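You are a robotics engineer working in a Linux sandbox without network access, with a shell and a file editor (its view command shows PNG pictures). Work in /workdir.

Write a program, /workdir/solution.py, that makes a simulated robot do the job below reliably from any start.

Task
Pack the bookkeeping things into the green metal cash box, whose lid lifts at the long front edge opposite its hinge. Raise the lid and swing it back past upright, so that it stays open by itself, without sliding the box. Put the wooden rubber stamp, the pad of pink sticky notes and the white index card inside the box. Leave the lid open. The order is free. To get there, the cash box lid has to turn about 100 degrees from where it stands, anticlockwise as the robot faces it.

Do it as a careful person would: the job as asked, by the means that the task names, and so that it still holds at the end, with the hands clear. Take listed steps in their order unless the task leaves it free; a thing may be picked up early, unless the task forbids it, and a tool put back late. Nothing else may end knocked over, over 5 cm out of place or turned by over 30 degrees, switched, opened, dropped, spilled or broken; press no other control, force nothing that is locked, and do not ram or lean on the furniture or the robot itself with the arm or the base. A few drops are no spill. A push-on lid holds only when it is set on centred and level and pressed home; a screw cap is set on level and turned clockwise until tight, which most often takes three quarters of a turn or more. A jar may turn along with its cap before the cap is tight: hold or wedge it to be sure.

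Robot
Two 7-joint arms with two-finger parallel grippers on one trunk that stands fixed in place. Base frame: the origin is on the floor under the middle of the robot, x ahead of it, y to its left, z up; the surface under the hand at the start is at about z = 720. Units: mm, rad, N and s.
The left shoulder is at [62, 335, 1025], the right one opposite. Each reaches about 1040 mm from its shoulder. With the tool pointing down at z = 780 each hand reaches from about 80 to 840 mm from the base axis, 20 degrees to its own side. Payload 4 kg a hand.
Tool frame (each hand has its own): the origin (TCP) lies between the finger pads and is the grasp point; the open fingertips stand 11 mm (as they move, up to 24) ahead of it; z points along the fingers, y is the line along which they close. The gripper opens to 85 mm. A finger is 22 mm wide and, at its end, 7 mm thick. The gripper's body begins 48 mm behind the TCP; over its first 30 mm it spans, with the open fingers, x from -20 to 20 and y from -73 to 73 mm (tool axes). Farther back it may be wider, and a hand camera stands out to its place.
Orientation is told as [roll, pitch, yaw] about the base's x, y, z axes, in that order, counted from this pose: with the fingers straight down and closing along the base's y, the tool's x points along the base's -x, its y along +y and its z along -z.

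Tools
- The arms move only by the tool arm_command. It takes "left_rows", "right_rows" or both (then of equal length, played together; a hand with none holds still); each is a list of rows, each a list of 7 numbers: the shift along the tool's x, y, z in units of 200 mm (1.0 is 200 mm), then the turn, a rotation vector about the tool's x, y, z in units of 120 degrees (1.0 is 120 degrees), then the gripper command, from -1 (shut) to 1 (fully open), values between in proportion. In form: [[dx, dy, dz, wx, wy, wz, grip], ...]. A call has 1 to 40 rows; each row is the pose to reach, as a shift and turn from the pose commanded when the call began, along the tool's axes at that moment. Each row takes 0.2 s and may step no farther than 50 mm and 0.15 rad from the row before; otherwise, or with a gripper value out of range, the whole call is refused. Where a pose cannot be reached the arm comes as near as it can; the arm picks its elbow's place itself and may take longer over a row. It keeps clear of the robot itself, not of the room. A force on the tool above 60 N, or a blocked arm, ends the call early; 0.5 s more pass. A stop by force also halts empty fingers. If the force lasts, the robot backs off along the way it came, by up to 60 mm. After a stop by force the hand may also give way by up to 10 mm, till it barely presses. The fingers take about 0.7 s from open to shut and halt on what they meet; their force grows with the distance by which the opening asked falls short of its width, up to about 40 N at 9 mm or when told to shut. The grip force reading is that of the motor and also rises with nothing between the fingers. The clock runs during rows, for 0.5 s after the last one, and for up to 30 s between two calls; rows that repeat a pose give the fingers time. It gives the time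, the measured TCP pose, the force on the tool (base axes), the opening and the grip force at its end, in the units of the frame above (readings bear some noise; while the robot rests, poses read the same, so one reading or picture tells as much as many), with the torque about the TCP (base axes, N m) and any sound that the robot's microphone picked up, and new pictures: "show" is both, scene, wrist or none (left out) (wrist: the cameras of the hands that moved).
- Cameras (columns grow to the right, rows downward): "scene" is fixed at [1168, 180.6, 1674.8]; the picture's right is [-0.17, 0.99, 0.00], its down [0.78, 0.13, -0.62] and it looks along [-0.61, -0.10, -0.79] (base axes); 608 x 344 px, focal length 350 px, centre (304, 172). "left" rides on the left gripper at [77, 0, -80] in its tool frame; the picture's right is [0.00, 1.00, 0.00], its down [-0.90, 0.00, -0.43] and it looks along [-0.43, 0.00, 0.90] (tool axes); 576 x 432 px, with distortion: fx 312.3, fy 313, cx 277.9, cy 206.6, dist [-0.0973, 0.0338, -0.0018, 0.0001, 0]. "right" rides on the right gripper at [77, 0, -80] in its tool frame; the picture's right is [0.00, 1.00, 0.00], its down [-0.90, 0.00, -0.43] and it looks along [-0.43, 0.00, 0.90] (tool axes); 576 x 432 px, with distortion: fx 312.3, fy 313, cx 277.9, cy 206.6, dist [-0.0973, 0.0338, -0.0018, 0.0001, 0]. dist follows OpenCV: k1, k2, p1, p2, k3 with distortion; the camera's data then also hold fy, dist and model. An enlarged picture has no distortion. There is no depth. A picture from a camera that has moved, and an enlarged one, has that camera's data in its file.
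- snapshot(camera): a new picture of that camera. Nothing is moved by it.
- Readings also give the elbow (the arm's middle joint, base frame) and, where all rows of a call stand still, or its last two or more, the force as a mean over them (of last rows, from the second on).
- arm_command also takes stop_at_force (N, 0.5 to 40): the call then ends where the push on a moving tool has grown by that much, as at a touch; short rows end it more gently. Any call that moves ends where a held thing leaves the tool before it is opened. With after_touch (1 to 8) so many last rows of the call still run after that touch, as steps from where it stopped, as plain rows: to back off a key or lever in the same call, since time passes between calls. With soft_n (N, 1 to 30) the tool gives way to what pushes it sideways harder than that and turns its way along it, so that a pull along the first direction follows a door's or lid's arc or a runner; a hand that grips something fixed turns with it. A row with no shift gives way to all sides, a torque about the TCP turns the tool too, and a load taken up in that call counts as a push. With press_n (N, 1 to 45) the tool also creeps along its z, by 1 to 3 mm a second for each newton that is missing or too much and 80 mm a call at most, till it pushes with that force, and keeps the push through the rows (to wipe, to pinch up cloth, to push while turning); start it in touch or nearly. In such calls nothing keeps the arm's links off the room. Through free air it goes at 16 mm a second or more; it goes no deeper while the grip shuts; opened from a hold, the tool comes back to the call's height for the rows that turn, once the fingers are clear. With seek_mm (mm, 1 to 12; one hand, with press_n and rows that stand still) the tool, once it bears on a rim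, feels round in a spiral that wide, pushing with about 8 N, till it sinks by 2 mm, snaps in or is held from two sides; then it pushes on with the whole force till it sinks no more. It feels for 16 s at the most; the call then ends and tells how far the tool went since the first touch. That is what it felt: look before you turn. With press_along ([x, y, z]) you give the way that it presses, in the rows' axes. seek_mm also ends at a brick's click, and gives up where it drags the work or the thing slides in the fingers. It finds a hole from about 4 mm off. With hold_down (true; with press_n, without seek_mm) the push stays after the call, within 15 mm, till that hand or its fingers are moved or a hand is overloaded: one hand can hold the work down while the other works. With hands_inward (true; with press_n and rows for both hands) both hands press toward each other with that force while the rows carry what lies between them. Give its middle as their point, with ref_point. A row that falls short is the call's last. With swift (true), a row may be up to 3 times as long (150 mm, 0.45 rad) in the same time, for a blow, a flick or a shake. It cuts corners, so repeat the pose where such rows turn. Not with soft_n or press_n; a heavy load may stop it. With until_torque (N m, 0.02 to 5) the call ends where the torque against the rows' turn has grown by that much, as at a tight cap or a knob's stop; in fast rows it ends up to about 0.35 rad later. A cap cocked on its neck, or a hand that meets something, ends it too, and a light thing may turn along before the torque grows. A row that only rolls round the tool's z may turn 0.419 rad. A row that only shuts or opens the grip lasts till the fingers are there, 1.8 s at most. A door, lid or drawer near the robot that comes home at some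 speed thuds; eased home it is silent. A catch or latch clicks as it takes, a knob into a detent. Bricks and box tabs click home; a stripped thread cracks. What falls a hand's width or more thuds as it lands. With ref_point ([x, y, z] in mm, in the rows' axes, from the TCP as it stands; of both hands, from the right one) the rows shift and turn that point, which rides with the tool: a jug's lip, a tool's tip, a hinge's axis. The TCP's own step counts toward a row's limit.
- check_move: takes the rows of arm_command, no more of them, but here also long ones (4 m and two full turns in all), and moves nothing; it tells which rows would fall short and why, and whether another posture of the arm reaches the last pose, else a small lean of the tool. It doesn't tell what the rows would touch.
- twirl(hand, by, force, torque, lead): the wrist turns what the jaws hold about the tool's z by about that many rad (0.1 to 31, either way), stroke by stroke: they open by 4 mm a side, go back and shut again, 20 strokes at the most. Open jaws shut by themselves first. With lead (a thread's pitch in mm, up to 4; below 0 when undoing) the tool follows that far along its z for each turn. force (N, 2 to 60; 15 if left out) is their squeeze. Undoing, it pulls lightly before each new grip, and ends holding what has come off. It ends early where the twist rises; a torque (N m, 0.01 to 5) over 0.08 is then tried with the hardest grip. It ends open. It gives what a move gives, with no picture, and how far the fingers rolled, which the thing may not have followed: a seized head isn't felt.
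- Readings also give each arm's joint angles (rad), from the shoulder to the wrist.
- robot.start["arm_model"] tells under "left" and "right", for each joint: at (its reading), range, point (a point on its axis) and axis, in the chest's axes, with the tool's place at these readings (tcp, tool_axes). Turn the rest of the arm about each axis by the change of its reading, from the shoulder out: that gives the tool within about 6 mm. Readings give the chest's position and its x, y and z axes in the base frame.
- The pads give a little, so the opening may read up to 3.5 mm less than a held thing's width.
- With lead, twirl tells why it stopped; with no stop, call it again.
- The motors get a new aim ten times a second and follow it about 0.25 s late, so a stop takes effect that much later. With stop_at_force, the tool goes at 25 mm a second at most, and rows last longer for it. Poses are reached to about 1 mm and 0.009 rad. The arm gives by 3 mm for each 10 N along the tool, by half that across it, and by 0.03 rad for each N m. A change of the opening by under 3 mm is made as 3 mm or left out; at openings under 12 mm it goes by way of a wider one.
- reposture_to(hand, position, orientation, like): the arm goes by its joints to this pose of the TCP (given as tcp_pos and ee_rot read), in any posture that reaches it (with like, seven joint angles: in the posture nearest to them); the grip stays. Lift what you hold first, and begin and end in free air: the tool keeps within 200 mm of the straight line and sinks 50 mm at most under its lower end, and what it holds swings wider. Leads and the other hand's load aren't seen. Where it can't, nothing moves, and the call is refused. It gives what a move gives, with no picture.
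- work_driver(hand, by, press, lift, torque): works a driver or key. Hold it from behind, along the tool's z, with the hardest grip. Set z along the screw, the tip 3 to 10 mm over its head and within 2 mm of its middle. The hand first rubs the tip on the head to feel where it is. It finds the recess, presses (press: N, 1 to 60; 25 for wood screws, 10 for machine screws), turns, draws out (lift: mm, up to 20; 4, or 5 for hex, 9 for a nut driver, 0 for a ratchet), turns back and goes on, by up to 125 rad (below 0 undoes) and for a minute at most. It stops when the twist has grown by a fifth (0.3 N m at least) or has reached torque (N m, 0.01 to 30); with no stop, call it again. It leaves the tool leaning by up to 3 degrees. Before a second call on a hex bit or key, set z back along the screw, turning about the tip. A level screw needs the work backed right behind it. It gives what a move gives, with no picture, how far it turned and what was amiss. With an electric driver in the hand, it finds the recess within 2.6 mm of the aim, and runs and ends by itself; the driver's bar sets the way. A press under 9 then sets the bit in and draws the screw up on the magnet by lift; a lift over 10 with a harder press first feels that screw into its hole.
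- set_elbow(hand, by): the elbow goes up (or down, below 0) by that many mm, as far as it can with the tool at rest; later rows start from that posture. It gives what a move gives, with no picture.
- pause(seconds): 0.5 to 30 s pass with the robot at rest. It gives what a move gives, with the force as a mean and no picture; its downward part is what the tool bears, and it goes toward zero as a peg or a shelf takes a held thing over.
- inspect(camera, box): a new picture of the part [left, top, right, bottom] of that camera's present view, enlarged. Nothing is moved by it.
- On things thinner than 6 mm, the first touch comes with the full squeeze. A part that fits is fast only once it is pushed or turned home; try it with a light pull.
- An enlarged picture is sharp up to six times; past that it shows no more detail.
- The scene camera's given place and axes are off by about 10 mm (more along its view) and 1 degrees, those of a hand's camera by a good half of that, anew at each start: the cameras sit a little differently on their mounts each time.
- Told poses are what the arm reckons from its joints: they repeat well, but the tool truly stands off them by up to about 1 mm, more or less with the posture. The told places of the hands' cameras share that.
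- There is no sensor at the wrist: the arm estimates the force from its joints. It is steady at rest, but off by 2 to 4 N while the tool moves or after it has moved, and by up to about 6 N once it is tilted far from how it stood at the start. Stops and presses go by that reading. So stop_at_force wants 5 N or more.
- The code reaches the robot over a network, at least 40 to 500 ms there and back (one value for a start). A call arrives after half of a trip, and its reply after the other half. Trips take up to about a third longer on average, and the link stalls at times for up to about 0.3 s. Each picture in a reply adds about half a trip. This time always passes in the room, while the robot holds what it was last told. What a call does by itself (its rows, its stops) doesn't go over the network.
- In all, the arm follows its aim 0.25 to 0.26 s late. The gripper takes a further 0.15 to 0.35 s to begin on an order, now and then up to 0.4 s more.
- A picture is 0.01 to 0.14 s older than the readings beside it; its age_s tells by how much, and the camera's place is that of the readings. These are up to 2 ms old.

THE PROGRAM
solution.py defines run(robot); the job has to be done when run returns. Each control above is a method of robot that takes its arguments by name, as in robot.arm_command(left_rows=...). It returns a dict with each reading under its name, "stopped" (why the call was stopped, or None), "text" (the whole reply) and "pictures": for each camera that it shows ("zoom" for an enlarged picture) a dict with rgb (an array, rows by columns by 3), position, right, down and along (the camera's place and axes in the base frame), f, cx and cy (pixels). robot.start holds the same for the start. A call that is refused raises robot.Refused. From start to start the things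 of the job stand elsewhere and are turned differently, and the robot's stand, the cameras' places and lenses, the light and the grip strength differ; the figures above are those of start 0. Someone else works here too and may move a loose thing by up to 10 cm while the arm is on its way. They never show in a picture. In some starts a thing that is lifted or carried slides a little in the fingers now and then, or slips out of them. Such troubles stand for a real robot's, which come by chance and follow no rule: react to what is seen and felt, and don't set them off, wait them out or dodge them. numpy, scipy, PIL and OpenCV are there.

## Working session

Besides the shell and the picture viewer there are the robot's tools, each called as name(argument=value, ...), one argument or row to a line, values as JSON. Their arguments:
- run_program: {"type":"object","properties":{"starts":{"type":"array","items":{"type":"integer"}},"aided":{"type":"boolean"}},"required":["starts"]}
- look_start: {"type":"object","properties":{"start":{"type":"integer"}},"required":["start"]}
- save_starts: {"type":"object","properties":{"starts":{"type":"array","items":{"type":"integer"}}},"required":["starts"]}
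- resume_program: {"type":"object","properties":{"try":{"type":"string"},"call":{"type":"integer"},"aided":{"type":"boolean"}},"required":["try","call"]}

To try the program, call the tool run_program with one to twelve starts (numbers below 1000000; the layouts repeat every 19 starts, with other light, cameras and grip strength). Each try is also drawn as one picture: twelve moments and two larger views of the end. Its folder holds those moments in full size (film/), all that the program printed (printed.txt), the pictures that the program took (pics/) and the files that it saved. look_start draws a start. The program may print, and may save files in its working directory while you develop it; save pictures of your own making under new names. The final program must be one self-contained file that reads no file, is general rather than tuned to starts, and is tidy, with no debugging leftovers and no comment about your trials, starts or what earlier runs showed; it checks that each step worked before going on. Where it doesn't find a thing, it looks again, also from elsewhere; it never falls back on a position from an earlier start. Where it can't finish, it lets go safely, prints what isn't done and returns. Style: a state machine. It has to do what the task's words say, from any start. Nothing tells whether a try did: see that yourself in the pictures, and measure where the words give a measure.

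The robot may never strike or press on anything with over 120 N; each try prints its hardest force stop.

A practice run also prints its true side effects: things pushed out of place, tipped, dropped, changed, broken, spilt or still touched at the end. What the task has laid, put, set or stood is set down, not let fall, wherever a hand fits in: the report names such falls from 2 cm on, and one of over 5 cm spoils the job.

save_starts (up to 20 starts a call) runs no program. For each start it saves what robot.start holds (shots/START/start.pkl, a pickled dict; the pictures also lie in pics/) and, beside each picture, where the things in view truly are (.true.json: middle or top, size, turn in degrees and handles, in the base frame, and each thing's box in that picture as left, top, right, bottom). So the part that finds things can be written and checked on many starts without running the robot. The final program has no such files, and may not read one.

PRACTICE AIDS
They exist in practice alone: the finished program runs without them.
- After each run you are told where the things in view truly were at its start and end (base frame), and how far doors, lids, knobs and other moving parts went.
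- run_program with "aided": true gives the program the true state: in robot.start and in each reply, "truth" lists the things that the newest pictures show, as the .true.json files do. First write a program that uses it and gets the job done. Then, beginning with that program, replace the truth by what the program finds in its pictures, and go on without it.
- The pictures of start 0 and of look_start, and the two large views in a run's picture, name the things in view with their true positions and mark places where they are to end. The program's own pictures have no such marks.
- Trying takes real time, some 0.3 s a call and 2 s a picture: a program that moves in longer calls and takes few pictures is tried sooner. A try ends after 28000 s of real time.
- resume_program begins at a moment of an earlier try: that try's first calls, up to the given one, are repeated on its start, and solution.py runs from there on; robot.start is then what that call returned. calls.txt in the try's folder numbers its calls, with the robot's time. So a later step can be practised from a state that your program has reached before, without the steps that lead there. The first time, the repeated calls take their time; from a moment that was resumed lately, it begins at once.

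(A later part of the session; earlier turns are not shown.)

```bash
cd /workdir && cat src/p3_arm.py src/p4_plans.py
```

```text
# ---------------------------------------------------------------- moving

WRIST_BACK, WRIST_REACH = 310.0, (270.0, 720.0)
LOWEST_TWIST = {"left": radians(-250), "right": radians(-110)}
TOUCH_FORCE = 7


class Trouble(Exception):
    """A step did not go as planned."""


class Arm:
    """One arm with its gripper and its camera."""

    def __init__(self, robot, side):
        self.robot, self.side, self.reading = robot, side, robot.start
        self.shoulder = np.add(robot.start["chest position"], robot.start["arm_model"][side]["point"][1])
        self.asked_opening = OPEN
        self.mount_error = None

    def read(self, name):
        return self.reading[f"{self.side}_{name}"]

    @property
    def pose(self):
        return Pose(self.read("tcp_pos"), Rotation.from_euler("xyz", self.read("ee_rot")).as_matrix() @ FINGERS_DOWN)

    def spare_reach(self, pose):
        distance = np.linalg.norm(pose.backed(WRIST_BACK).place - self.shoulder)
        return min(distance - WRIST_REACH[0], WRIST_REACH[1] - distance)

    def twist(self, pose):
        return swing_and_twist(pose.axes, LOWEST_TWIST[self.side])[1]

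    def blend(self, start, goal, share):
        """A pose between two others, with the wrist turned the way round that it can go."""
        swings, twists = zip(*(swing_and_twist(pose.axes, LOWEST_TWIST[self.side]) for pose in (start, goal)))
        place, swing, twist = (a + (b - a) * share for a, b in ((start.place, goal.place), swings, twists))
        return Pose(place, turned(swing) @ attitude(twist))

    def line(self, start, goal, step=40.0):
        quarters = [self.blend(start, goal, share) for share in np.linspace(0, 1, 5)]
        turn = sum(map(angle_between, quarters, quarters[1:]))
        count = int(max(np.linalg.norm(goal.place - start.place) / step, turn / 0.12)) + 1
        return [self.blend(start, goal, k / count) for k in range(1, count + 1)]

    def row(self, pose, opening):
        move = self.pose.inverse() * pose
        return np.r_[move.place / 200, turn_of(move.axes) / radians(120), 2 * opening / OPEN - 1].tolist()

    def reaches(self, poses):
        """Whether the robot expects the arm to get through poses from its present posture."""
        rows = np.array([self.row(pose, OPEN) for pose in poses[::-1][::len(poses) // 40 + 1][::-1]])
        for before, turn in zip(rows[:, 3:6], rows[1:, 3:6]):
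            past_half_a_turn = np.linalg.norm(turn - before) > 1.5
            turn -= 3 * unit(turn) if past_half_a_turn else 0
        return "would fall short" not in self.robot.check_move(**{f"{self.side}_rows": rows.tolist()})["text"]

    def play(self, poses, openings=None, **options):
        """Runs through poses, a row each. Gives the reason if the arm stopped on the way."""
        waiting = list(zip(poses, itertools.repeat(self.asked_opening) if openings is None else openings))
        while waiting:
            rows = []
            for pose, opening in waiting[:40]:
                if rows and angle_between(self.pose, pose) > 2.6:
                    break
                rows.append(self.row(pose, opening))
                self.asked_opening = opening
            self.reading = self.robot.arm_command(**{f"{self.side}_rows": rows}, **options)
            if self.reading["stopped"]:
                return self.reading["stopped"]
            waiting = waiting[len(rows):]
        return None

    def miss(self, goal):
        return max(np.linalg.norm(goal.place - self.pose.place), 150 * angle_between(self.pose, goal))

    def follow(self, poses, openings=None):
        """Moves through free air and makes sure of arriving."""
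        stopped = self.play(poses, openings)
        if not stopped and 1.5 < self.miss(poses[-1]) < 25:
            stopped = self.play(self.line(self.pose, poses[-1]))
        if stopped:
            raise Trouble(stopped)
        if self.miss(poses[-1]) > 5:
            raise Trouble(f"the {self.side} arm fell short")

    def go(self, goal, step=40.0):
        self.follow(self.line(self.pose, goal, step))

    def feel(self, goal, step=4.0):
        """Creeps toward a pose. Tells whether something stopped the hand."""
        return bool(self.play(self.line(self.pose, goal, step), stop_at_force=TOUCH_FORCE))

    def open_to(self, opening):
        self.play([self.pose] * 3, [opening] * 3)

    def reposture(self, goal, posture):
        orientation = Rotation.from_matrix(goal.axes @ FINGERS_DOWN).as_euler("xyz")
        self.reading = self.robot.reposture_to(hand=self.side, position=goal.place.tolist(),
                                               orientation=orientation.tolist(), like=list(posture))

    def unflip_shoulder(self):
        """Of the two shoulder postures that give a pose, takes the one with room to swing toward the box."""
        first, second, third, *others = self.read("joint angles")
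        if abs(first) > np.pi / 2:
            self.reposture(self.pose, [wrapped(first + np.pi), -second, wrapped(third + np.pi), *others])

    def look(self):
        """A view from the hand. Until it has worked, the camera is first trued up on the open fingers."""
        picture = self.robot.snapshot(camera=self.side)["pictures"][self.side]
        opening = self.read("opening")
        if self.mount_error is None and opening > OPEN - 1:
            self.mount_error = fit_mount(picture, opening)
        return View(picture, np.zeros(6) if self.mount_error is None else self.mount_error, opening)


# ---------------------------------------------------------------- keeping clear

WALL_BLOCKS = [corners((side * 76, side * 84), (-125, 125), (0, BOX_RIM)) for side in (-1, 1)] \
    + [corners((-84, 84), (side * 117, side * 125), (0, BOX_RIM)) for side in (-1, 1)]
LID_BLOCKS = [corners((-91, 84), (-125, 125), (54, 83)), corners((-6, 6), (-52, 52), (83, 100))]
LID_STAYS = radians(92)
# A way's margins: to what stands on the table, over the table, within the reach, and inside the table's edge.
WANTED_MARGINS, LEAST_MARGINS, MARGIN_COSTS = (13, 8, 0, 60), (4, 3, -15, 10), (40, 100, 40, 8)


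def ranked(options):
    """Those of (cost, choice) that are possible, the cheapest first."""
    return sorted((option for option in options if option[0] < np.inf), key=lambda option: option[0])


def hand_balls(opening):
    """The hand and its wrist as balls in the tool frame: rows of x, y, z and radius."""
    tip, half = fingertip(opening), opening / 2
    finger = [(x, half + 3.5, tip - back, 4) for x in (-7, 0, 7) for back in (4, 12)] \
        + [(x, half + 7, tip - back, 7) for x in (-5, 5) for back in (21, 32)] \
        + [(0, half + 16, tip - 52, 17), (0, half / 2 + 35, tip - 72, 19), (0, 54, -88, 20)]
    body = [(0, 0, -90, 40), (-33, 0, -100, 22), (82, 0, -90, 33), (55, 25, -190, 28), (55, -25, -190, 28)] \
        + [(0, 0, z, 47) for z in range(-130, -320, -45)]
    return np.vstack([finger, np.multiply(finger, (1, -1, 1, 1)), body])


def thing_balls(name, pose):
    """Points all over a thing at a pose, as balls without a size."""
    points = np.vstack([corners(*(np.linspace(low, high, 2 + int((high - low) / 12))
                                  for low, high in zip(part.min(0), part.max(0)))) for part in SHAPES[name]])
    return np.c_[pose.out(points), np.zeros(len(points))]


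def middle_of(name, pose):
    points = np.vstack(SHAPES[name])
    return pose.out((points.min(0) + points.max(0)) / 2)


@dataclass
class Scene:
    """What has been seen of the box, the table's edge and the things."""
    box: Pose = None
    lid_angle: float = 0.0
    edge: Pose = None
    things: dict = field(default_factory=dict)

    def without(self, name):
        return replace(self, things={other: pose for other, pose in self.things.items() if other != name})

    def in_box(self, point):
        return self.lid_angle > LID_STAYS and bool((np.abs(self.box.into(point)[:2]) < BOX_HALF - 12).all())

    def ground(self, point):
        """The height at which things rest at a place."""
        return TABLE + BOX_FLOOR * self.in_box(point)

    def holds(self, name):
        """Whether a thing was last seen in the box."""
        return name in self.things and self.in_box(middle_of(name, self.things[name]))

    def room(self, balls, poses=(Pose((0, 0, 0), np.eye(3)),)):
        """The least gap between balls, carried through poses, and whatever stands on the table."""
        blocks = [(pose, part) for name, pose in self.things.items() if name != CARD for part in SHAPES[name]]
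        if self.box is not None:
            blocks += [(self.box, part) for part in WALL_BLOCKS]
            blocks += [(lid_pose(self.box, self.lid_angle), part) for part in LID_BLOCKS]
        centres = np.stack([pose.out(balls[:, :3]) for pose in poses])
        least = np.inf
        for pose, part in blocks:
            local = pose.into(centres)
            gaps = np.maximum(part.min(0) - local, local - part.max(0))
            distances = np.linalg.norm(np.maximum(gaps, 0), axis=-1) + np.minimum(gaps.max(-1), 0)
            least = min(least, (distances - balls[:, 3]).min())
        return least

    def inside_edge(self, points):
        return -self.edge.into(points)[..., 0]

    def ways(self, start, goal):
        """(cost, places, shares of the hand's turn) of ways between two places.

        A way is straight, or hops over a wall and comes down right behind it, or runs level and round the lid's
        left end. On a level way the hand turns all along, or at one of the corners.
        """
        yield 0, [start, goal], [0, 1]
        for lift, share in itertools.product(range(10, 70, 5), np.arange(0.4, 1, 0.05)):
            top = max(start[2], goal[2]) + lift
            hop = [start, at_height(start, top), at_height(start + share * (goal - start), top), goal]
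            yield 5 * lift - 40 * (1 - share), hop, [0, 0, 1, 1]
        bends = [[]]
        if self.box is not None:
            for aside, behind in itertools.product((195, 215, 240, 270), (215, 270)):
                front, back = self.box.out([(20, aside, 0), (behind, aside, 0)])
                bends += [[back], [back, front], [front, back]]
            bends += [[self.box.out((x, y, 0))] for x in (-30, 20) for y in (140, 195, 240)]
        for lift, spots in itertools.product(range(0, 330, 20), bends):
            places = [at_height(place, max(start[2], goal[2]) + lift) for place in (start, *spots, goal)]
            covered = np.r_[0, np.cumsum(np.linalg.norm(np.diff(places, axis=0), axis=1) + 1)]
            cost = covered[-1] - np.linalg.norm(level(goal - start)) + 5 * lift
            yield cost, [start, *places, goal], [0, *covered / covered[-1], 1]
            for corner in range(1, len(places) + 1):
                yield (cost + 40, [start, *places[:corner], *places[corner - 1:], goal],
                       [0] * (corner + 1) + [1] * (len(places) - corner + 2))

    def free_ways(self, arm, goal, balls, load):
        """Row poses of the ways to a goal that are free, within reach, and keep a load over the table.

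        The cheapest comes first. No margin is asked for that the two ends do not have.
        """
        def margins(poses):
            lowest = min((pose.out(balls[:, :3])[:, 2] - balls[:, 3]).min() for pose in poses)
            inside = 100 if load is None else self.inside_edge(np.array([pose.out(load) for pose in poses])).min()
            return np.array([self.room(balls, poses), lowest - TABLE, min(map(arm.spare_reach, poses)), inside])

        def along(chain, step):
            return [pose for leg in zip(chain, chain[1:]) for pose in arm.line(*leg, step)]

        start, waiting = arm.pose, []
        wanted, least = np.minimum([WANTED_MARGINS, LEAST_MARGINS], margins([start, goal]) - 3)
        axes_at = cache(lambda share: arm.blend(start, goal, share).axes)
        for cost, places, shares in sorted(self.ways(start.place, goal.place), key=lambda way: way[0]):
            chain = [Pose(place, axes_at(share)) for place, share in zip(places, shares)]
            if all((margins(poses) >= least).all() for poses in (chain, along(chain, 100))):
                found = margins(along(chain, 12))
                if (found >= least).all():
                    waiting = ranked([*waiting, (cost + np.maximum(wanted - found, 0) @ MARGIN_COSTS, chain)])
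            while waiting and waiting[0][0] <= cost:
                yield along(waiting.pop(0)[1], 30)
        yield from (along(chain, 30) for _, chain in waiting)

    def route(self, arm, goal, balls, load=None):
        """A free way that the arm can follow. The load is a point in the tool frame."""
        for poses in itertools.islice(self.free_ways(arm, goal, balls, load), 0, 300, 15):
            if arm.reaches(poses):
                return poses
        raise Trouble(f"there is no free way for the {arm.side} hand")
# ---------------------------------------------------------------- planning

CLOSE_LOOK, WIDE_LOOK = 130.0, 260.0
GRIP_WIDTH = {PAD: 2 * PAD_HALF, STAMP: 2 * KNOB_RADIUS, CARD: 2.0}
WIDE_OPENING = {PAD: OPEN, STAMP: 60.0, CARD: 70.0}
SLOTS = {PAD: (20, 30), STAMP: (-45, 75)}
OVER_TABLE, OVER_FLOOR, OVER_RIM = 16.0, 27.0, 67.0
DRAG_OPENING, PINCH_OPENING = 16.0, 30.0
CARD_INSIDE_EDGE, PINCH_RUN = 12.0, 80.0
CARRY_TILT = radians(62)


def strain(arm, scene, balls, poses):
    """What it costs that poses come near to things or to the end of the reach; infinite if too near."""
    reach = min(map(arm.spare_reach, poses))
    room = scene.room(balls, poses) if reach > 0 else 0
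    return max(0, 18 - room) * 1.5 + max(0, 15 - reach) / 2 if room > 3 else np.inf


def twisting(arm, pose):
    """What it costs to twist an upright left hand to a pose; infinite beyond the wrist's range."""
    twist = arm.twist(pose)
    within = radians(-150) < twist - bearing(pose.backed(WRIST_BACK).place - arm.shoulder) < radians(100)
    return 1.5 * abs(twist - arm.twist(arm.pose)) if within else np.inf


def cheapest(options, what, allowed=lambda choice: True):
    for _, choice in ranked(options):
        if allowed(choice):
            return choice
    raise Trouble(f"there is no room to {what}")


def viewpoints(arm, scene, spot, distance, fruitless):
    """Poses from which the left hand's camera sees a spot, best turned away from those that showed nothing."""
    away = bearing(spot - arm.shoulder)
    camera = CAMERA_MOUNT.place
    sight = [(*(camera + ((0, 0, distance) - camera) * share), 8) for share in np.linspace(0.2, 0.65, 7)]
    balls = np.vstack([hand_balls(OPEN), sight])
    for twist, lean in itertools.product(radians(np.arange(-135, 91, 45)), radians([0, 12, 24, 36])):
        pose = Pose(spot, attitude(away + twist, lean, away)).backed(distance)
        slant = 1 + (pose.axes @ CAMERA_MOUNT.axes)[2, 2]
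        repeats = sum(angle_between(pose, other) < 1 for other in fruitless)
        yield strain(arm, scene, balls, [pose]) + twisting(arm, pose) + 30 * slant + 15 * repeats, pose


def grasps(arm, scene, name):
    """Poses in which the left hand closes on the pad's sides or on the stamp's knob."""
    thing, others = scene.things[name], scene.without(name)
    tip = fingertip(GRIP_WIDTH[name])
    if name == PAD:
        point, twists = thing.place, yaw_of(thing) + radians(np.arange(0, 360, 90))
    elif thing.axes[2, 2] > 0.9:
        point, twists = thing.out((0, 0, KNOB_HEIGHT)), radians(np.arange(0, 360, 22.5))
    else:
        point, twists = thing.out((0, 0, KNOB_HEIGHT - 6)), bearing(thing.axes[:, 2]) + radians([0, 180])
    for twist, lean in itertools.product(twists, radians([0, -12, 12, -24, 24, -36, 36])):
        pose = Pose(point, attitude(twist, lean, twist)).backed(tip - 8 if name == PAD else 6)
        lowest = pose.out([(-11, 0, tip), (11, 0, tip)])[:, 2].min()
        pose = pose.shifted(UP * max(0, TABLE + 1.2 - lowest))
        way_in = [pose.backed(distance) for distance in (0, 30, 60, 90)]
        yield strain(arm, others, hand_balls(WIDE_OPENING[name]), way_in) + twisting(arm, pose) + 30 * abs(lean), pose


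def best_set_down(arm, scene, name, grip, spots, limit=np.inf):
    """(cost, pose) in which the left hand sets a thing down as it rested before, at one of (cost, spot, yaws)."""
    rested, others = scene.things[name], scene.without(name)
    balls = np.vstack([hand_balls(WIDE_OPENING[name]), thing_balls(name, grip)])
    best = (np.inf, None)
    for cost, spot, yaws in sorted(spots, key=lambda option: option[0]):
        if cost >= min(limit, best[0]):
            break
        for yaw in yaws:
            thing = Pose((0, 0, 0), yawed(yaw - yaw_of(rested)) @ rested.axes)
            place = spot - level(middle_of(name, thing)) + UP * (rested.place[2] - TABLE)
            pose = thing.shifted(place) * grip.inverse()
            total = cost + twisting(arm, pose)
            if total < best[0]:
                total += strain(arm, others, balls, [pose.shifted(UP * z) for z in (0, 22, 45, OVER_RIM)])
                best = min(best, (total, pose), key=lambda option: option[0])
    return best


def best_grasp(arm, scene, name, spots):
    """The grasp that costs least together with setting the thing down; or None."""
    least, choice = np.inf, None
    for cost, pose in ranked(grasps(arm, scene, name)):
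        if cost < least - 2:
            cost += best_set_down(arm, scene, name, pose.inverse() * scene.things[name], spots, least - cost)[0]
            if cost < least:
                least, choice = cost, pose
    return choice


def porches(arm, scene, name, grip, hover):
    """Low poses beside the box's left end, from which a thing rises to cross the rim to a pose over the box."""
    balls = np.vstack([hand_balls(GRIP_WIDTH[name]), thing_balls(name, grip)])
    axes = hover.axes
    if name == CARD:
        axes = turned(scene.box.axes[:, 0] * (CARRY_TILT - np.arcsin(-axes[2, 2]))) @ axes
    height = OVER_TABLE - (thing_balls(name, grip)[:, :3] @ axes[2]).min()
    for x, y in itertools.product((0, 20, 40), range(160, 260, 10)):
        pose = Pose(scene.box.out((x, y, height)), axes)
        yield strain(arm, scene.without(name), balls, [pose, pose.shifted(OVER_RIM * UP)]) + y / 5 + x / 20, pose


def box_spots(scene, name):
    """Places on the box's floor, best near a thing's slot and off the card."""
    yaws = yaw_of(scene.box) + radians(np.arange(0, 360, 90))
    for x, y in itertools.product(range(-50, 51, 10), range(-80, 101, 10)):
        spot = scene.box.out((x, y, BOX_FLOOR))
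        on_card = scene.holds(CARD) and (np.abs(scene.things[CARD].into(spot)[:2]) < CARD_HALF + 32).all()
        yield np.hypot(*np.subtract((x, y), SLOTS[name])) / 4 + 25 * on_card, spot, yaws


def parking_spots(scene, view):
    """Bare places on the table that the lid leaves free, best off the ways of the card and to the box."""
    opened = replace(scene, lid_angle=LID_OPEN)
    for x, y in itertools.product(range(-20, 400, 20), range(0, 300, 20)):
        spot = scene.box.out((x, y, 0))
        space = min(opened.room(np.array([[*spot + z * UP, 0] for z in (30, 200)])), scene.inside_edge(spot) + 10)
        if space > 75 and is_bare(view, spot, 52):
            from_card = scene.box.into(scene.things[CARD].place)[:2] - (x, y) if CARD in scene.things else (np.inf, 0)
            near_card = max(0, 170 - np.hypot(from_card[0], max(0, from_card[1])))
            yield max(0, 110 - space) / 3 + y / 40 + near_card / 3, spot, radians(np.arange(0, 360, 45))


def hinders_lid(arm, scene, name):
    """Whether the open lid would touch a thing or be in the way of taking it."""
    if name not in scene.things:
        return False
    opened = replace(scene, lid_angle=LID_OPEN)
    now, then = (min(cost for cost, _ in grasps(arm, case, name)) for case in (scene, opened))
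    return then > now + 8 or replace(opened, things={}).room(thing_balls(name, scene.things[name])) < 12


def lid_hand(box, angle, radius, height, pitch, opening, lean):
    """The right hand with its lower fingertip at a radius and a height in the lid's own frame."""
    lid = lid_pose(box, angle)
    axes = lid.axes @ turned([0, pitch, 0]) @ np.array([[0, 0, 1], [1, 0, 0], [0, 1, 0]]) @ turned([0, lean, 0])
    return Pose(lid.out(HINGE + (-radius, 0, height)) - axes @ (0, -opening / 2, fingertip(opening)), axes)


def lid_stroke(box, radius):
    """Poses and openings that lift the tab on the lower finger, then lead the lid between both fingers."""
    for degrees in range(0, 100, 3):
        opening = np.interp(degrees, (50, 65, 85), (70, 56, 42))
        yield lid_hand(box, radians(degrees), np.interp(degrees, (42, 63), (radius, 147)),
                       np.interp(degrees, (0, 42, 63, 80, 100), (0, -1, -12, -4, 0)),
                       radians(np.interp(degrees, (0, 30, 60, 100), (15, 25, 25, -12))),
                       opening, radians(np.interp(degrees, (50, 100), (12, 0)))), opening
    for opening in np.linspace(42, 80, 10):
        yield lid_hand(box, radians(99), 147, 0, radians(-12), opening, 0), opening


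def strokes(arm, scene, point, shift, twist):
    """Pairs of poses between which the fingertips, resting on a point, draw it by a shift."""
    for lean in radians([8, 16, 24, 32, 40, -20, -30]):
        axes = attitude(twist, lean, twist)
        start = Pose(point - axes @ (-11 * np.sign(lean), 0, fingertip(DRAG_OPENING)), axes)
        poses = [start.shifted(shift * share + UP * z) for share in np.linspace(0, 1, 5) for z in (0, 60)]
        yield strain(arm, scene, hand_balls(DRAG_OPENING), poses) + 10 * abs(lean), (start, poses[-2])


def pad_strokes(arm, scene):
    """Strokes that draw a hemmed-in pad to a place where the open fingers fit round it."""
    pad, others = scene.things[PAD], scene.without(PAD)
    balls, ends = thing_balls(PAD, pad.shifted(4 * UP)), []
    for angle, length in itertools.product(radians(np.arange(0, 360, 22.5)), (25, 50, 75, 100)):
        shift = length * heading(yaw_of(scene.box) + angle)
        *on_the_way, at_end = (others.room(balls + (*shift * share, 0)) for share in np.linspace(0, 1, 6))
        if min(on_the_way) > min(5, on_the_way[0] - 1) and at_end > 10 and scene.inside_edge(pad.place + shift) > 60:
            moved = replace(scene, things={**scene.things, PAD: pad.shifted(shift)})
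            ends.append((min(cost for cost, _ in grasps(arm, moved, PAD)) + length / 10, shift))
    for (cost, shift), twist in itertools.product(ranked(ends)[:5], radians(np.arange(0, 360, 45))):
        for effort, stroke in strokes(arm, others, pad.place + 22 * unit(shift) + PAD_HEIGHT * UP, shift, twist):
            yield cost + effort + twisting(arm, stroke[0]), stroke


def card_strokes(arm, scene, longest):
    """Strokes that draw the card toward the table's edge."""
    card, outward = scene.things[CARD].place, scene.edge.axes[:, 0]
    length = np.clip(scene.inside_edge(card) - CARD_INSIDE_EDGE, 0, longest)
    return strokes(arm, scene, card - 18 * outward + 1.5 * UP, outward * length, bearing(card - arm.shoulder))


def hinders_card(arm, scene, name):
    """Whether a thing on the table stands in the way of the card or of the hand that draws it."""
    if name not in scene.things or scene.holds(name):
        return False
    card, only = scene.things[CARD], Scene(things={name: scene.things[name]})
    runs = np.linspace(0, scene.inside_edge(card.place), 12)
    way = [Pose(scene.edge.axes[:, 0] * run + 4 * UP, np.eye(3)) for run in runs]
    with_it, clear = (min(cost for cost, _ in card_strokes(arm, case, np.inf)) for case in (scene, scene.without(name)))
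    return only.room(thing_balls(CARD, card), way) < 8 or with_it > clear + 12


def pinches_at(arm, scene, slant):
    """Level poses, at a slant to the table's edge, in which the fingers close on the overhanging card's faces."""
    card, edge, tip = scene.things[CARD], scene.edge, fingertip(0)
    face = corners(np.linspace(-10, 10, 6), (0,), tip - np.linspace(1.5, 31.5, 11))
    toward = yaw_of(edge) + np.pi + slant
    for offset in range(-50, 51, 4):
        tips = edge.out((9 + 11 * abs(np.sin(slant)), edge.into(card.place)[1] + offset, 2))
        pose = Pose(tips, attitude(toward - np.pi / 2, np.pi / 2, toward)).backed(tip)
        covered = (np.abs(card.into(pose.out(face))[:, :2]) < CARD_HALF - 1).all(1).mean()
        from_trunk = np.linalg.norm(level(pose.backed(PINCH_RUN + WRIST_BACK).place - arm.shoulder))
        reach = min(arm.spare_reach(pose), arm.spare_reach(pose.backed(PINCH_RUN)), from_trunk - 170)
        if covered > 0.25 and reach > 0:
            yield 40 * max(0, 0.7 - covered) + abs(pose.into(card.place)[0]) / 5 + max(0, 80 - reach) / 10, pose


def card_pinches(arm, scene):
    """The best pinch at each slant, at a cost that includes laying the card down."""
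    for slant in radians(np.arange(-45, 36, 5)):
        for cost, pose in ranked(pinches_at(arm, scene, slant))[:1]:
            for later, _ in ranked(card_lay_downs(arm, scene, pose.inverse() * scene.things[CARD]))[:1]:
                yield cost + later / 2 + 6 * abs(slant), pose


def card_lay_downs(arm, scene, grip):
    """Poses and openings that stand the card's far edge on the box's floor and let its near edge down.

    Let go, the card settles on the whole of its far edge; it then has to reach up past the lower fingertip.
    """
    box, tip = scene.box, fingertip(0)
    holding = np.vstack([hand_balls(0), thing_balls(CARD, grip)])
    card = grip.out(SHAPES[CARD][0])
    square = wrapped(np.arctan2(grip.axes[0, 0], grip.axes[2, 0]), np.pi / 2)
    length = 2 * CARD_HALF[np.abs(grip.axes[2, :2]).argmax()]
    for swing, skew, x, tilt in itertools.product([square, *radians([0, 10, 20, 30])], (0, square),
                                                  (-10, 0, 10, 20), radians([38, 44, 50])):
        toward = yaw_of(box) - np.pi / 2 + swing
        level_axes = attitude(toward - np.pi / 2, np.pi / 2, toward)
        axes = turned(heading(toward - skew + np.pi / 2) * tilt) @ level_axes
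        spread = card @ level_axes.T @ box.axes
        flat = Pose(box.out((x - spread[:, 0].mean(), -105 - spread[:, 1].min(), BOX_FLOOR + 3 - spread[:, 2].mean())),
                    level_axes)
        far_corner = card[card[:, 2].argmax()]
        touch = Pose(flat.out(far_corner) - axes @ far_corner, axes)
        first = touch.out((0, 0, tip))
        on_finger = length - (first[2] - TABLE - BOX_FLOOR) / np.sin(tilt)
        cost = strain(arm, scene, holding, [touch.shifted(UP * z) for z in (0, 30, OVER_RIM)])
        cost += 15 * (abs(swing) + abs(swing - square) + abs(skew) + tilt) + abs(x) / 10 + 2 * max(0, 14 - on_finger)
        for rest in (14, 24) if cost < np.inf else ():
            last = at_height(flat.out((0, 0, card[:, 2].min() - 10)), TABLE + BOX_FLOOR + rest)
            openings = np.linspace(0, WIDE_OPENING[CARD], 13)
            steps = [(Pose(tips - axes @ (0, -np.sign(axes[2, 1]) * opening / 2, fingertip(opening)), axes), opening)
                     for tips, opening in zip(np.linspace(first, last, 13), openings)]
            yield cost + rest / 2 + max(strain(arm, scene, hand_balls(opening), [pose])
                                        for pose, opening in steps[3::3]), steps
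```

```bash
cd /workdir && cat src/p5_job.py && cat src/dev.py && cat build.sh
```

```text
# ---------------------------------------------------------------- the job

ORDER = (PAD, CARD, STAMP)
MOST_TRIES = 8
SWEEP = [(520, 60), (700, 160), (800, 320), (720, -60), (880, 120), (420, -60)]
UPRIGHT_POSTURE = (0.3, 0.4, 0.2, 1.55, -0.1, 1.25, 1.5)
LEVEL_POSTURE = (-0.7, 0.9, 0.2, 1.85, 1.5, -1.7, 1.15)


class Packer:
    """The state machine. Each state does one step, checks it, and gives the next state."""

    def __init__(self, robot):
        self.robot = robot
        self.left, self.right = Arm(robot, "left"), Arm(robot, "right")
        self.scene = Scene()
        self.tries = Counter()
        self.thing = None
        self.grip = None
        self.parking = None
        self.fallen = set()
        self.hand_is_level = False

    def run(self):
        state = self.choose
        while state:
            try:
                state = state()
            except (Trouble, self.robot.Refused) as trouble:
                print(f"{state.__name__}: {trouble}")
                state = self.recover if self.may_try("recover", 5 * MOST_TRIES) else self.report

    # ---- states

    def choose(self):
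        scene = self.scene
        self.parking = None
        if scene.box is None:
            return self.find_box if self.may_try("box") else self.report
        if scene.edge is None:
            return self.survey if self.may_try("survey") else self.report
        if scene.lid_angle < LID_STAYS:
            for self.thing in (STAMP, PAD):
                if hinders_lid(self.left, scene, self.thing) and self.may_try(("park", self.thing)):
                    return self.find_parking
            return self.open_lid if self.may_try("lid") else self.finish
        for self.thing in ORDER:
            if not scene.holds(self.thing) and self.may_try(self.thing):
                return self.locate
        return self.review if self.may_try("review", 3) else self.finish

    def find_box(self):
        for arm in (self.left, self.right):
            arm.unflip_shoulder()
        rough = next(filter(None, map(see_box, self.views_for_box())), None)
        if rough is None:
            raise Trouble("the box was not found")
        self.measure_box(rough[0])
        self.watch_box()
        return self.choose

    def survey(self):
        """Finds the things that may be in the lid's way, and the table's edge."""
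        scene = self.scene
        spot = scene.box.out((190, 110, 0))
        self.travel(self.left, Pose(spot + UP * (140 + 30 * self.tries["survey"]), attitude(yaw_of(scene.box) + np.pi)))
        view = self.left.look()
        for name in (PAD, STAMP):
            seen = see_thing(view, name, spot, 400)
            if seen:
                scene.things[name] = seen[0]
            else:
                self.find(name)
        rough = see_table_edge(view, spot) or see_table_edge(self.scene_view(), spot)
        if rough is not None:
            spot = rough.out((0, -150, 0))
            scene.edge = see_table_edge(self.look_at(spot, WIDE_LOOK), spot)
        if scene.edge is None:
            raise Trouble("the table's edge was not found")
        return self.choose

    def find_parking(self):
        scene = self.scene
        if CARD not in scene.things:
            self.find(CARD)
        for spot in scene.box.out([(300, 130, 0), (40, 215, 0)]):
            view = self.look_at(spot, WIDE_LOOK)
            self.parking = (self.parking or []) + list(parking_spots(scene.without(self.thing), view))
        if not self.parking:
            raise Trouble(f"there is no bare place for the {self.thing}")
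        return self.locate

    def open_lid(self):
        right, scene = self.right, self.scene
        self.travel(self.left, self.resting_pose())
        self.travel(right, Pose(scene.box.out((-80, 0, 135)), attitude(yaw_of(scene.box) + np.pi / 2)))
        quality, box = track_box(right.look(), scene.box, 0.0)
        if quality < 0.75 or np.linalg.norm(box.place - scene.box.place) > 12:
            self.measure_box(scene.box)
            raise Trouble("the box has moved")
        scene.box = box
        radius = 172.5 - wrapped(1.5 * (self.tries["lid"] - 1), 9)
        before, under = (lid_hand(box, 0, r, -12, radians(15), 70, radians(12)) for r in (200, radius))
        right.go(right.pose.shifted(60 * UP))
        right.open_to(70)
        right.go(before.shifted(150 * UP))
        right.go(before)
        right.go(under, 8)
        stopped = right.play(*zip(*lid_stroke(box, radius)))
        right.play(right.line(right.pose, right.pose.backed(52)))
        scene.lid_angle = LID_OPEN
        if stopped:
            raise Trouble(f"the lid did not follow: {stopped}")
        self.watch_box()
        return self.choose

    def locate(self):
        if not self.find(self.thing):
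            raise Trouble(f"the {self.thing} was not found")
        if self.scene.holds(self.thing):
            return self.choose
        return self.slide_card if self.thing == CARD else self.grasp

    def grasp(self):
        """Closes in on the pad or the stamp, looking again on the way, and lifts it."""
        left, scene, name = self.left, self.scene, self.thing
        goal = best_grasp(left, scene, name, self.spots())
        if goal is None:
            if name == PAD:
                return self.slide_pad
            raise Trouble(f"there is no room to take the {name}")
        for distance in (90, 45):
            before = scene.things[name]
            self.travel(left, goal.backed(distance))
            seen = see_thing(self.masked(left.look(), name), name, before.place, 100)
            if not seen or np.linalg.norm(seen[0].place - before.place) > 15:
                raise Trouble(f"the {name} is not where it was")
            scene.things[name] = seen[0]
            goal = cheapest(((angle_between(goal, pose), pose) for _, pose in ranked(grasps(left, scene, name))),
                            f"take the {name}")
        left.open_to(WIDE_OPENING[name])
        left.go(goal.backed(30))
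        if left.feel(goal):
            raise Trouble(f"a finger met something beside the {name}")
        left.open_to(0)
        if not self.still_holds():
            raise Trouble(f"the fingers did not close on the {name}")
        self.grip = goal.inverse() * scene.things[name]
        left.go(left.pose.shifted(OVER_TABLE * UP), 8)
        return self.set_down

    def set_down(self):
        """Lowers the pad or the stamp till it rests, in the box or on a parking spot, and lets go."""
        left, scene, name = self.left, self.scene, self.thing
        goal = cheapest([best_set_down(left, scene, name, self.grip, self.spots())], f"set the {name} down")
        if self.parking:
            self.travel(left, goal.shifted(OVER_TABLE * UP))
        else:
            self.carry_to_box(goal.shifted(OVER_FLOOR * UP))
        if not left.feel(goal.shifted(12 * UP), 5):
            left.feel(goal.shifted(-10 * UP), 2)
        self.check_hold()
        if left.pose.place[2] - goal.place[2] > 22:
            raise Trouble(f"the {name} met something on its way down")
        scene.things[name] = goal * self.grip
        self.grip = None
        self.fallen.discard(name)
        left.open_to(WIDE_OPENING[name])
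        left.go(left.pose.shifted(OVER_RIM * UP), 20)
        return self.check

    def slide_pad(self):
        """Draws the pad out of a corner in which the open fingers have no room."""
        start, end = cheapest(pad_strokes(self.left, self.scene), f"slide the {PAD}")
        self.travel(self.left, start.shifted(60 * UP))
        self.left.open_to(DRAG_OPENING)
        self.draw(start, end)
        return self.choose

    def slide_card(self):
        """Draws the card under the fingertips, stroke by stroke, till nearly half of it overhangs."""
        left, scene = self.left, self.scene
        for name in (STAMP, PAD):
            if hinders_card(left, scene, name) and self.may_try(("park", name)):
                self.thing = name
                return self.find_parking
        for _ in range(10):
            if scene.inside_edge(scene.things[CARD].place) < CARD_INSIDE_EDGE + 5:
                return self.pinch_card
            start, end = cheapest(card_strokes(left, scene, 110), "slide the card")
            self.travel(left, start.shifted(50 * UP))
            if not self.see_card_stays():
                raise Trouble("the card is not where it was")
            left.open_to(DRAG_OPENING)
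            left.go(start.shifted(8 * UP))
            self.draw(start, end)
        raise Trouble("the card does not slide to the edge")

    def pinch_card(self):
        """Takes the overhanging card by its faces and brings it in over the table."""
        def way_in(pose):
            return [pose.backed(PINCH_RUN).shifted(120 * UP), pose.backed(PINCH_RUN), pose]

        left, scene = self.left, self.scene
        self.level_hand()
        goal = cheapest(card_pinches(left, scene), "take the card", lambda pose: left.reaches(way_in(pose)))
        left.open_to(PINCH_OPENING)
        for pose in way_in(goal)[:2]:
            left.go(pose)
        met_something = left.feel(goal)
        if not met_something:
            left.open_to(0)
        if not self.still_holds():
            left.open_to(PINCH_OPENING)
            for pose in way_in(goal)[1::-1]:
                left.go(pose, 20)
            raise Trouble("a finger met something beside the card" if met_something else "the fingers missed the card")
        self.grip = left.pose.inverse() * scene.things[CARD]
        left.go(goal.shifted(22 * UP), 8)
        tilted = turned(-goal.axes[:, 0] * radians(25)) @ goal.axes
        left.go(Pose(goal.place + 80 * UP - 60 * scene.edge.axes[:, 0], tilted), 20)
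        return self.lay_card

    def lay_card(self):
        """Stands the card's far edge on the box's floor and lets its near edge down on the lower finger."""
        left, scene = self.left, self.scene
        touch = cheapest(card_lay_downs(left, scene, self.grip), "lay the card down")[0][0]
        self.carry_to_box(touch.shifted(OVER_RIM * UP))
        view = self.right.look()
        view.hide([left.pose.out(part) for part in finger_shape(0)], 4)
        seen = track_held_card(view, left.pose * self.grip)
        if seen is not None:
            self.grip = left.pose.inverse() * seen
        steps = cheapest(card_lay_downs(left, scene, self.grip), "lay the card down")
        touch = steps[0][0]
        left.go(touch.shifted(OVER_RIM * UP))
        left.feel(touch, 5)
        self.check_hold()
        if left.pose.place[2] - touch.place[2] > 15:
            raise Trouble("the card met something on its way down")
        laid = scene.box.into((touch * self.grip).place)
        scene.things[CARD] = Pose(scene.box.out((*laid[:2], BOX_FLOOR)), scene.box.axes)
        self.grip = None
        self.fallen.discard(CARD)
        left.follow(*zip(*steps))
        left.go(left.pose.backed(25).shifted(10 * UP), 10)
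        left.go(left.pose.shifted(OVER_RIM * UP), 20)
        self.stand_hand_up()
        return self.check

    def check(self):
        if not self.find(self.thing):
            raise Trouble(f"the {self.thing} is not where it was left")
        return self.choose

    def review(self):
        """Looks once more at all that should be in the box, and at the lid."""
        scene = self.scene
        view = self.look_at(scene.box.place, WIDE_LOOK)
        for name in ORDER:
            if scene.holds(name) and see_colour_in_box(view, name, scene.box) is None:
                self.find(name)
        self.travel(self.left, self.resting_pose())
        self.watch_box()
        return self.choose if self.undone() else self.finish

    def recover(self):
        """Backs off from a step that failed. What is still held is put down; else the work is chosen anew."""
        left, scene, name = self.left, self.scene, self.thing
        left.reading = self.right.reading = self.robot.pause(seconds=1)
        if self.grip is not None and self.still_holds():
            if not self.may_try(("put", name), 3):
                return self.put_back
            left.play(left.line(left.pose, left.pose.shifted(30 * UP), 15))
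            self.watch_box()
            return self.lay_card if name == CARD else self.set_down
        slipped = self.grip is not None
        if slipped:
            scene.things[name] = flat_pose((*middle_of(name, left.pose * self.grip)[:2], 0), TABLE)
            self.fallen.add(name)
            self.grip = None
        if left.pose.place[2] < TABLE + 130:
            may_pinch = left.read("opening") > DRAG_OPENING + 5 and name in (PAD, STAMP)
            left.open_to(WIDE_OPENING[name] if may_pinch else max(left.asked_opening, DRAG_OPENING))
            left.play(left.line(left.pose, left.pose.shifted(90 * UP), 20))
        self.stand_hand_up()
        if scene.box is not None:
            self.watch_box()
        return self.check if slipped else self.choose

    def put_back(self):
        """Sets what cannot be packed down where it was taken from."""
        left, scene, name = self.left, self.scene, self.thing
        goal = scene.things[name] * self.grip.inverse()
        self.travel(left, goal.shifted(OVER_RIM * UP))
        left.feel(goal)
        self.grip = None
        left.open_to(PINCH_OPENING if name == CARD else WIDE_OPENING[name])
        left.go(left.pose.backed(PINCH_RUN), 20)
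        self.stand_hand_up()
        return self.choose

    def finish(self):
        self.travel(self.left, self.resting_pose())
        self.travel(self.right, self.watching_pose())
        return self.report

    def report(self):
        if self.grip is not None:
            self.left.feel(self.left.pose.shifted(-300 * UP), 5)
            self.left.open_to(WIDE_OPENING[self.thing])
            self.left.play(self.left.line(self.left.pose, self.left.pose.shifted(OVER_RIM * UP)))
        undone = self.undone()
        print("Not done: " + "; ".join(undone) if undone else "The lid is open and all three things are in the box.")
        for name in ORDER:
            if name in self.fallen and self.scene.holds(name):
                print(f"The {name} was not set down: it slipped out of the fingers and fell into the box.")
        return None

    # ---- keeping track

    def may_try(self, what, most=MOST_TRIES):
        self.tries[what] += 1
        return self.tries[what] <= most

    def undone(self):
        lid = ["the lid is not open"] if self.scene.lid_angle < LID_STAYS else []
        return lid + [f"the {name} was not seen in the box" for name in ORDER if not self.scene.holds(name)]

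    def spots(self):
        return self.parking or list(box_spots(self.scene, self.thing))

    def still_holds(self):
        opening = self.left.read("opening")
        return opening > 1 and abs(opening - GRIP_WIDTH[self.thing]) < 8

    def check_hold(self):
        if not self.still_holds():
            raise Trouble(f"the {self.thing} has slipped out")

    # ---- getting about

    def watching_pose(self):
        toward = yaw_of(self.scene.box) + radians(35)
        return Pose(self.scene.box.place - 280 * heading(toward) + 250 * UP, attitude(toward, radians(72), toward))

    def resting_pose(self):
        return Pose(self.left.shoulder + (440, -70, -20), attitude(radians(-90)))

    def travel(self, arm, goal):
        """Takes a hand to a pose, clear of all that is known: with what it holds, or else opening on the way."""
        name = self.thing
        if arm is self.left and self.grip is not None:
            balls = np.vstack([hand_balls(GRIP_WIDTH[name]), thing_balls(name, self.grip)])
            arm.follow(self.scene.without(name).route(arm, goal, balls, middle_of(name, self.grip)))
            self.check_hold()
        elif arm.miss(goal) > 3 or arm.asked_opening != OPEN:
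            poses = self.scene.route(arm, goal, hand_balls(OPEN))
            poses += poses[-1:] * (0 if arm.asked_opening == OPEN else 3)
            arm.follow(poses, [OPEN] * len(poses))

    def carry_to_box(self, hover):
        """Carries a thing low over the table to the box's left end, and only there lifts it over the rim."""
        left, scene = self.left, self.scene
        if not scene.in_box(left.pose.place):
            for _, porch in ranked(porches(left, scene, self.thing, self.grip, hover))[:1]:
                self.travel(left, porch)
        if self.watch_box():
            raise Trouble("the box has moved")
        self.travel(left, hover)

    def draw(self, start, end):
        """Sets the fingertips on a flat thing, draws it along a stroke, and looks where it has got to."""
        left, scene, name = self.left, self.scene, self.thing
        if not left.feel(start.shifted(-16 * UP), 2):
            raise Trouble(f"the fingers did not touch the {name}")
        end = Pose(at_height(end.place, left.pose.place[2]), end.axes)
        left.play(left.line(left.pose, end, 3), press_n=14, press_along=(-UP @ end.axes).tolist())
        left.play(left.line(left.pose, left.pose.shifted(50 * UP), 10))
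        scene.things[name] = scene.things[name].shifted(0.9 * level(end.place - start.place))
        if not self.find(name):
            raise Trouble(f"the {name} went out of sight")

    def level_hand(self):
        """Brings the left arm into the posture in which its fingers lie level and point at the table."""
        toward = radians(-45)
        self.travel(self.left, self.resting_pose())
        self.left.reposture(Pose(self.left.shoulder + (540, 95, -25), attitude(toward - np.pi / 2, np.pi / 2, toward)),
                            LEVEL_POSTURE)
        self.hand_is_level = True

    def stand_hand_up(self):
        """Brings a level left hand back into the arm's upright posture, high beside the table."""
        if self.hand_is_level:
            left, rest = self.left, self.resting_pose()
            self.travel(left, Pose(rest.place + (100, 0, 0), left.pose.axes))
            left.reposture(rest, UPRIGHT_POSTURE)
            self.hand_is_level = False

    # ---- looking

    def scene_view(self):
        return View(self.robot.snapshot(camera="scene")["pictures"]["scene"])

    def views_for_box(self):
        yield self.right.look()
        yield self.scene_view()
        yield self.left.look()
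        for spot in ((480, -200), (600, -350), (600, -50)):
            self.right.go(Pose(at_height(spot, TABLE + 330), attitude(np.pi)))
            yield self.right.look()

    def measure_box(self, rough):
        """Finds the box and its lid anew, from right above a rough pose."""
        self.right.go(Pose(rough.out((0, 0, 300)), attitude(yaw_of(rough) + radians(170))))
        seen = see_box(self.right.look())
        if seen is None:
            raise Trouble("the box is not where it seemed to be")
        self.scene.box, self.scene.lid_angle = seen

    def watch_box(self):
        """Looks at the box and its lid from where the right hand waits. Tells whether they have changed."""
        scene, before = self.scene, self.scene.lid_angle
        self.travel(self.right, self.watching_pose())
        view = self.right.look()
        view.hide([self.left.pose.out(corners((-50, 115), (-75, 75), (25, -320)))])
        scene.lid_angle = see_lid(view, scene.box)
        quality, box = track_box(view, scene.box, scene.lid_angle)
        moved = quality < 0.6 or np.linalg.norm(box.place - scene.box.place) > 18
        if moved:
            self.measure_box(scene.box)
            self.travel(self.right, self.watching_pose())
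        return moved or scene.lid_angle != before

    def look_at(self, spot, distance, fruitless=()):
        self.travel(self.left, cheapest(viewpoints(self.left, self.scene, spot, distance, fruitless), "look"))
        return self.left.look()

    def masked(self, view, name):
        """The view without the parts in which the lid or another thing may cover a thing."""
        scene = self.scene
        lid = lid_pose(scene.box, scene.lid_angle)
        view.hide([lid.out(part) for part in LID_SHAPE])
        view.hide([pose.out(part) for other, pose in scene.things.items() for part in SHAPES[other]
                   if other != name and (name == CARD or other == STAMP)])
        return view

    def see_card_stays(self):
        card = self.scene.things[CARD]
        seen = see_thing(self.masked(self.left.look(), CARD), CARD, card.place, 30)
        return bool(seen) and np.linalg.norm(seen[0].place - card.place) < 10

    def guesses(self, name):
        """Places where a thing may be: where it was, what the scene camera shows, and what wider looks show."""
        scene = self.scene
        last = scene.things.pop(name, None)
        wide = [at_height(spot, TABLE) for spot in SWEEP]
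        if scene.lid_angle > LID_STAYS:
            wide.insert(0, scene.box.place)
        if last is not None:
            yield last.place
            wide.insert(0, last.place)
        for pose in see_thing(self.scene_view(), name, at_height((680, 130), TABLE), 330)[:2]:
            yield pose.place
        for spot in wide:
            view = self.look_at(spot, WIDE_LOOK)
            seen = see_thing(view, name, spot, 220)[:2] or filter(None, [see_colour_in_box(view, name, scene.box)])
            for pose in seen:
                yield pose.place

    def find(self, name):
        """Tries each guess with a close look, and notes the thing's pose. Tells whether it was found."""
        scene, fruitless = self.scene, []
        for guess in self.guesses(name):
            for _ in range(2):
                spot = at_height(guess, TABLE + (40 if name == STAMP else 0))
                view = self.masked(self.look_at(spot, CLOSE_LOOK, fruitless), name)
                seen = see_thing(view, name, guess, 110, scene.ground(guess))
                if not seen or np.linalg.norm(level(seen[0].place - guess)) < 50:
                    break
                guess = seen[0].place
            pose = seen[0] if seen else see_colour_in_box(view, name, scene.box)
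            if pose is None and scene.in_box(guess):
                pose = see_colour_in_box(self.look_at(scene.box.place, WIDE_LOOK), name, scene.box)
            if pose is not None:
                scene.things[name] = pose
                if name == CARD and not scene.holds(CARD):
                    self.refine_edge(view, pose.place)
                return True
            fruitless.append(view.tool)
        return False

    def refine_edge(self, view, near):
        """Takes the table's edge from the view that showed the card, so that both share their errors."""
        edge = see_table_edge(view, near)
        if edge is not None and abs(self.scene.inside_edge(edge.place)) < 12 \
                and abs(wrapped(yaw_of(edge) - yaw_of(self.scene.edge))) < radians(3):
            self.scene.edge = edge


def run(robot):
    Packer(robot).run()


# ======== development harness
import time as _time, traceback as _tb, pickle as _pk
np.set_printoptions(precision=1, suppress=True, linewidth=220)
_log = None
def LOG(*a):
    print(*a, file=_log, flush=True)
class _Spy:
    def __init__(s, r):
        s.r = r; s.start = r.start; s.Refused = r.Refused; s.n = 0; s.truth = {}
    def __getattr__(s, name):
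        def call(**kw):
            s.n += 1
            try: o = getattr(s.r, name)(**kw)
            except s.r.Refused as e:
                LOG(f'  #{s.n} {name} REFUSED {e}'); raise
            for t in o.get('truth') or []: s.truth[t['name']] = t
            if name == 'snapshot':
                LOG(f'  #{s.n} snap {kw["camera"]}', [(t['name'][:10], t['centre'], t.get('yaw', t.get('now')), t.get('tilt')) for t in o.get('truth') or [] if 'centre' in t and t['name'][:4] in ('cash', 'inde', 'rubb', 'stic')])
                _pk.dump(dict(pic={k: v for k, v in o['pictures'][kw['camera']].items() if k != 'rgb'}, P=_state(), w=None if kw['camera'] == 'scene' else getattr(_P, kw['camera']).read('opening')), open(f'v{s.n:03d}.pkl', 'wb'))
                return o
            if name == 'check_move':
                if 'would fall short' in o['text']: LOG(f'  #{s.n} check stop', o['text'][:260].replace('\n', ' '))
                return o
            h = kw.get('hand') or ('right' if 'right_rows' in kw else 'left')
            extra = [x[:160] for x in o['text'].split('\n') if x and not x.startswith(('left', 'right', 'time', 'chest', 'stopped'))]
            LOG(f'  #{s.n} {name[:4]} {h[0]} n={len(kw.get(h + "_rows", []))}', *[k[:7] for k in kw if k in ('stop_at_force', 'press_n')], 't', o['time'], o[h + '_tcp_pos'], 'F', o[h + '_contact_force'], 'w', o[h + '_opening'], o[h + '_grasp_force'], 'q', np.round(o[h + '_joint angles'], 2).tolist(), o['stopped'] or '', extra or '')
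            return o
        return call
def _pp(p): return None if p is None else (p.place, p.axes)
def _state():
    s = _P.scene
    return dict(box=_pp(s.box), lid=s.lid_angle, edge=_pp(s.edge), things={k: _pp(v) for k, v in s.things.items()}, mount={'left': _P.left.mount_error, 'right': _P.right.mount_error}, left=_pp(_P.left.pose), grip=_pp(_P.grip), thing=_P.thing)
def _show(p): return None if p is None else np.r_[p.place, np.degrees(yaw_of(p))]
def _wrap_state(name):
    f = getattr(Packer, name)
    def g(self):
        s = self.scene
        LOG('STATE', name, self.thing, '| box', _show(s.box), round(np.degrees(s.lid_angle), 1), 'edge', _show(s.edge), {k[:6]: _show(v) for k, v in s.things.items()})
        try: return f(self)
        except Trouble as e:
            LOG('TROUBLE', name, e); raise
    g.__name__ = name
    setattr(Packer, name, g)
for _n in 'find_box survey find_parking open_lid locate grasp set_down slide_pad slide_card pinch_card lay_card check review recover put_back finish report'.split(): _wrap_state(_n)
def _wrap_see(name):
    f = globals()[name]
    def g(*a, **k):
        r = f(*a, **k)
        if name == 'fit_mount': out = None if r is None else np.r_[r[:3], np.degrees(r[3:])]
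        elif name in ('see_card', 'see_solid'): out = [(round(float(q), 2), _show(p), round(float(p.axes[2, 2]), 1)) for q, p in r]
        elif name == 'track_box': out = (round(float(r[0]), 2), _show(r[1]), round(float(np.degrees(a[2])), 1))
        elif name == 'track_held_card': out = None if r is None else _show(a[1].inverse() * r)
        else: out = _show(r)
        LOG('     ', name, a[1] if name in ('see_solid', 'see_colour_in_box') else '', out)
        return r
    globals()[name] = g
for _n in 'fit_mount see_card see_solid track_box see_table_edge track_held_card see_colour_in_box'.split(): _wrap_see(_n)
_route = Scene.route
def _r(self, arm, goal, balls, load=None):
    t = _time.process_time(); poses = _route(self, arm, goal, balls, load)
    if load is not None:
        pts = np.array([p.out(load) for p in [arm.pose] + poses])
        LOG('      carry', _P.thing, 'len', round(np.linalg.norm(np.diff(pts, axis=0), axis=1).sum()), 'z', pts[0, 2].round() - 720, pts[:, 2].max().round() - 720, pts[-1, 2].round() - 720, 'inside', self.inside_edge(pts).min().round(), 'twist', np.degrees([arm.twist(arm.pose), arm.twist(goal)]).round(), 'cpu', round(_time.process_time() - t, 1))
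    return poses
Scene.route = _r
FAULTS = {}
_follow = Arm.follow
_fault = {}
def _f(self, poses, openings=None):
    name = _P.thing
    if self.side == 'left' and _P.grip is not None and name in _fault and not _P.parking:
        ys = [_P.scene.box.into(middle_of(name, p * _P.grip)) for p in poses]
        hit = [k for k, y in enumerate(ys) if abs(y[0]) < 84 and y[1] < _fault[name] + 12 and y[2] > 55]
        if hit:
            k = hit[0]; p = poses[k].shifted(_P.scene.box.axes[:, 1] * max(0, _fault.pop(name) - ys[k][1]))
            _follow(self, poses[:k] + [p]); LOG('FAULT', name, _P.scene.box.into(middle_of(name, p * _P.grip)))
            self.open_to(OPEN); _P.robot.pause(seconds=0.5); self.open_to(0)
            raise Trouble('fault')
    return _follow(self, poses, openings)
Arm.follow = _f
HOOKS = set()
_bg = best_grasp
def best_grasp(arm, scene, name, spots):
    if name == PAD and 'nograsp' in HOOKS: HOOKS.discard('nograsp'); return None
    return _bg(arm, scene, name, spots)
_wb = Packer.watch_box
def _w(self):
    if self.grip is not None and 'boxshift' in HOOKS and self.thing == STAMP: HOOKS.discard('boxshift'); self.scene.box = self.scene.box.shifted((50, -40, 0))
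    return _wb(self)
Packer.watch_box = _w
_ol = Packer.open_lid
def open_lid(self):
    if 'boxshift2' in HOOKS: HOOKS.discard('boxshift2'); self.scene.box = self.scene.box.shifted((-20, 55, 0))
    return _ol(self)
Packer.open_lid = open_lid
def run(robot):
    global _log, _P
    _resumed = 'scene' not in robot.start['pictures']
    _rs = np.random.RandomState(0 if _resumed else int(robot.start['pictures']['scene']['rgb'].sum()) % 2 ** 31)
    if 'arm_model' not in robot.start: robot.start['arm_model'] = {'left': {'point': [0, [62, 335, 0]]}, 'right': {'point': [0, [62, -335, 0]]}}
    robot.start.setdefault('chest position', [0, 0, 1024.8])
    for k, v in FAULTS.items(): _fault[k] = _rs.choice(v)
    _log = open('log.txt', 'w')
    _P = Packer(_Spy(robot))
    if _resumed: _P.fallen.add(PAD); _P.scene.box = Pose((520, -187, 720), yawed(radians(45))); _P.scene.lid_angle = LID_OPEN; _P.left.go(_P.left.pose.shifted(100 * UP))
    try: _P.run()
    except Exception:
        LOG(_tb.format_exc()); raise
    LOG('END cpu', _time.process_time(), dict(_P.tries))
#!/bin/sh
cd /workdir
python3 - "$@" <<'PY'
import sys
parts=[open(f'src/{n}.py').read().strip('\n') for n in('p1_base','p2_vision','p3_arm','p4_plans','p5_job')]
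s='\n\n\n'.join(parts)+'\n'
open('final.py','w').write(s)
if 'dev' in sys.argv: s+=open('src/dev.py').read()
open('solution.py','w').write(s)
PY
python3 -m py_compile solution.py && wc -l solution.py
```

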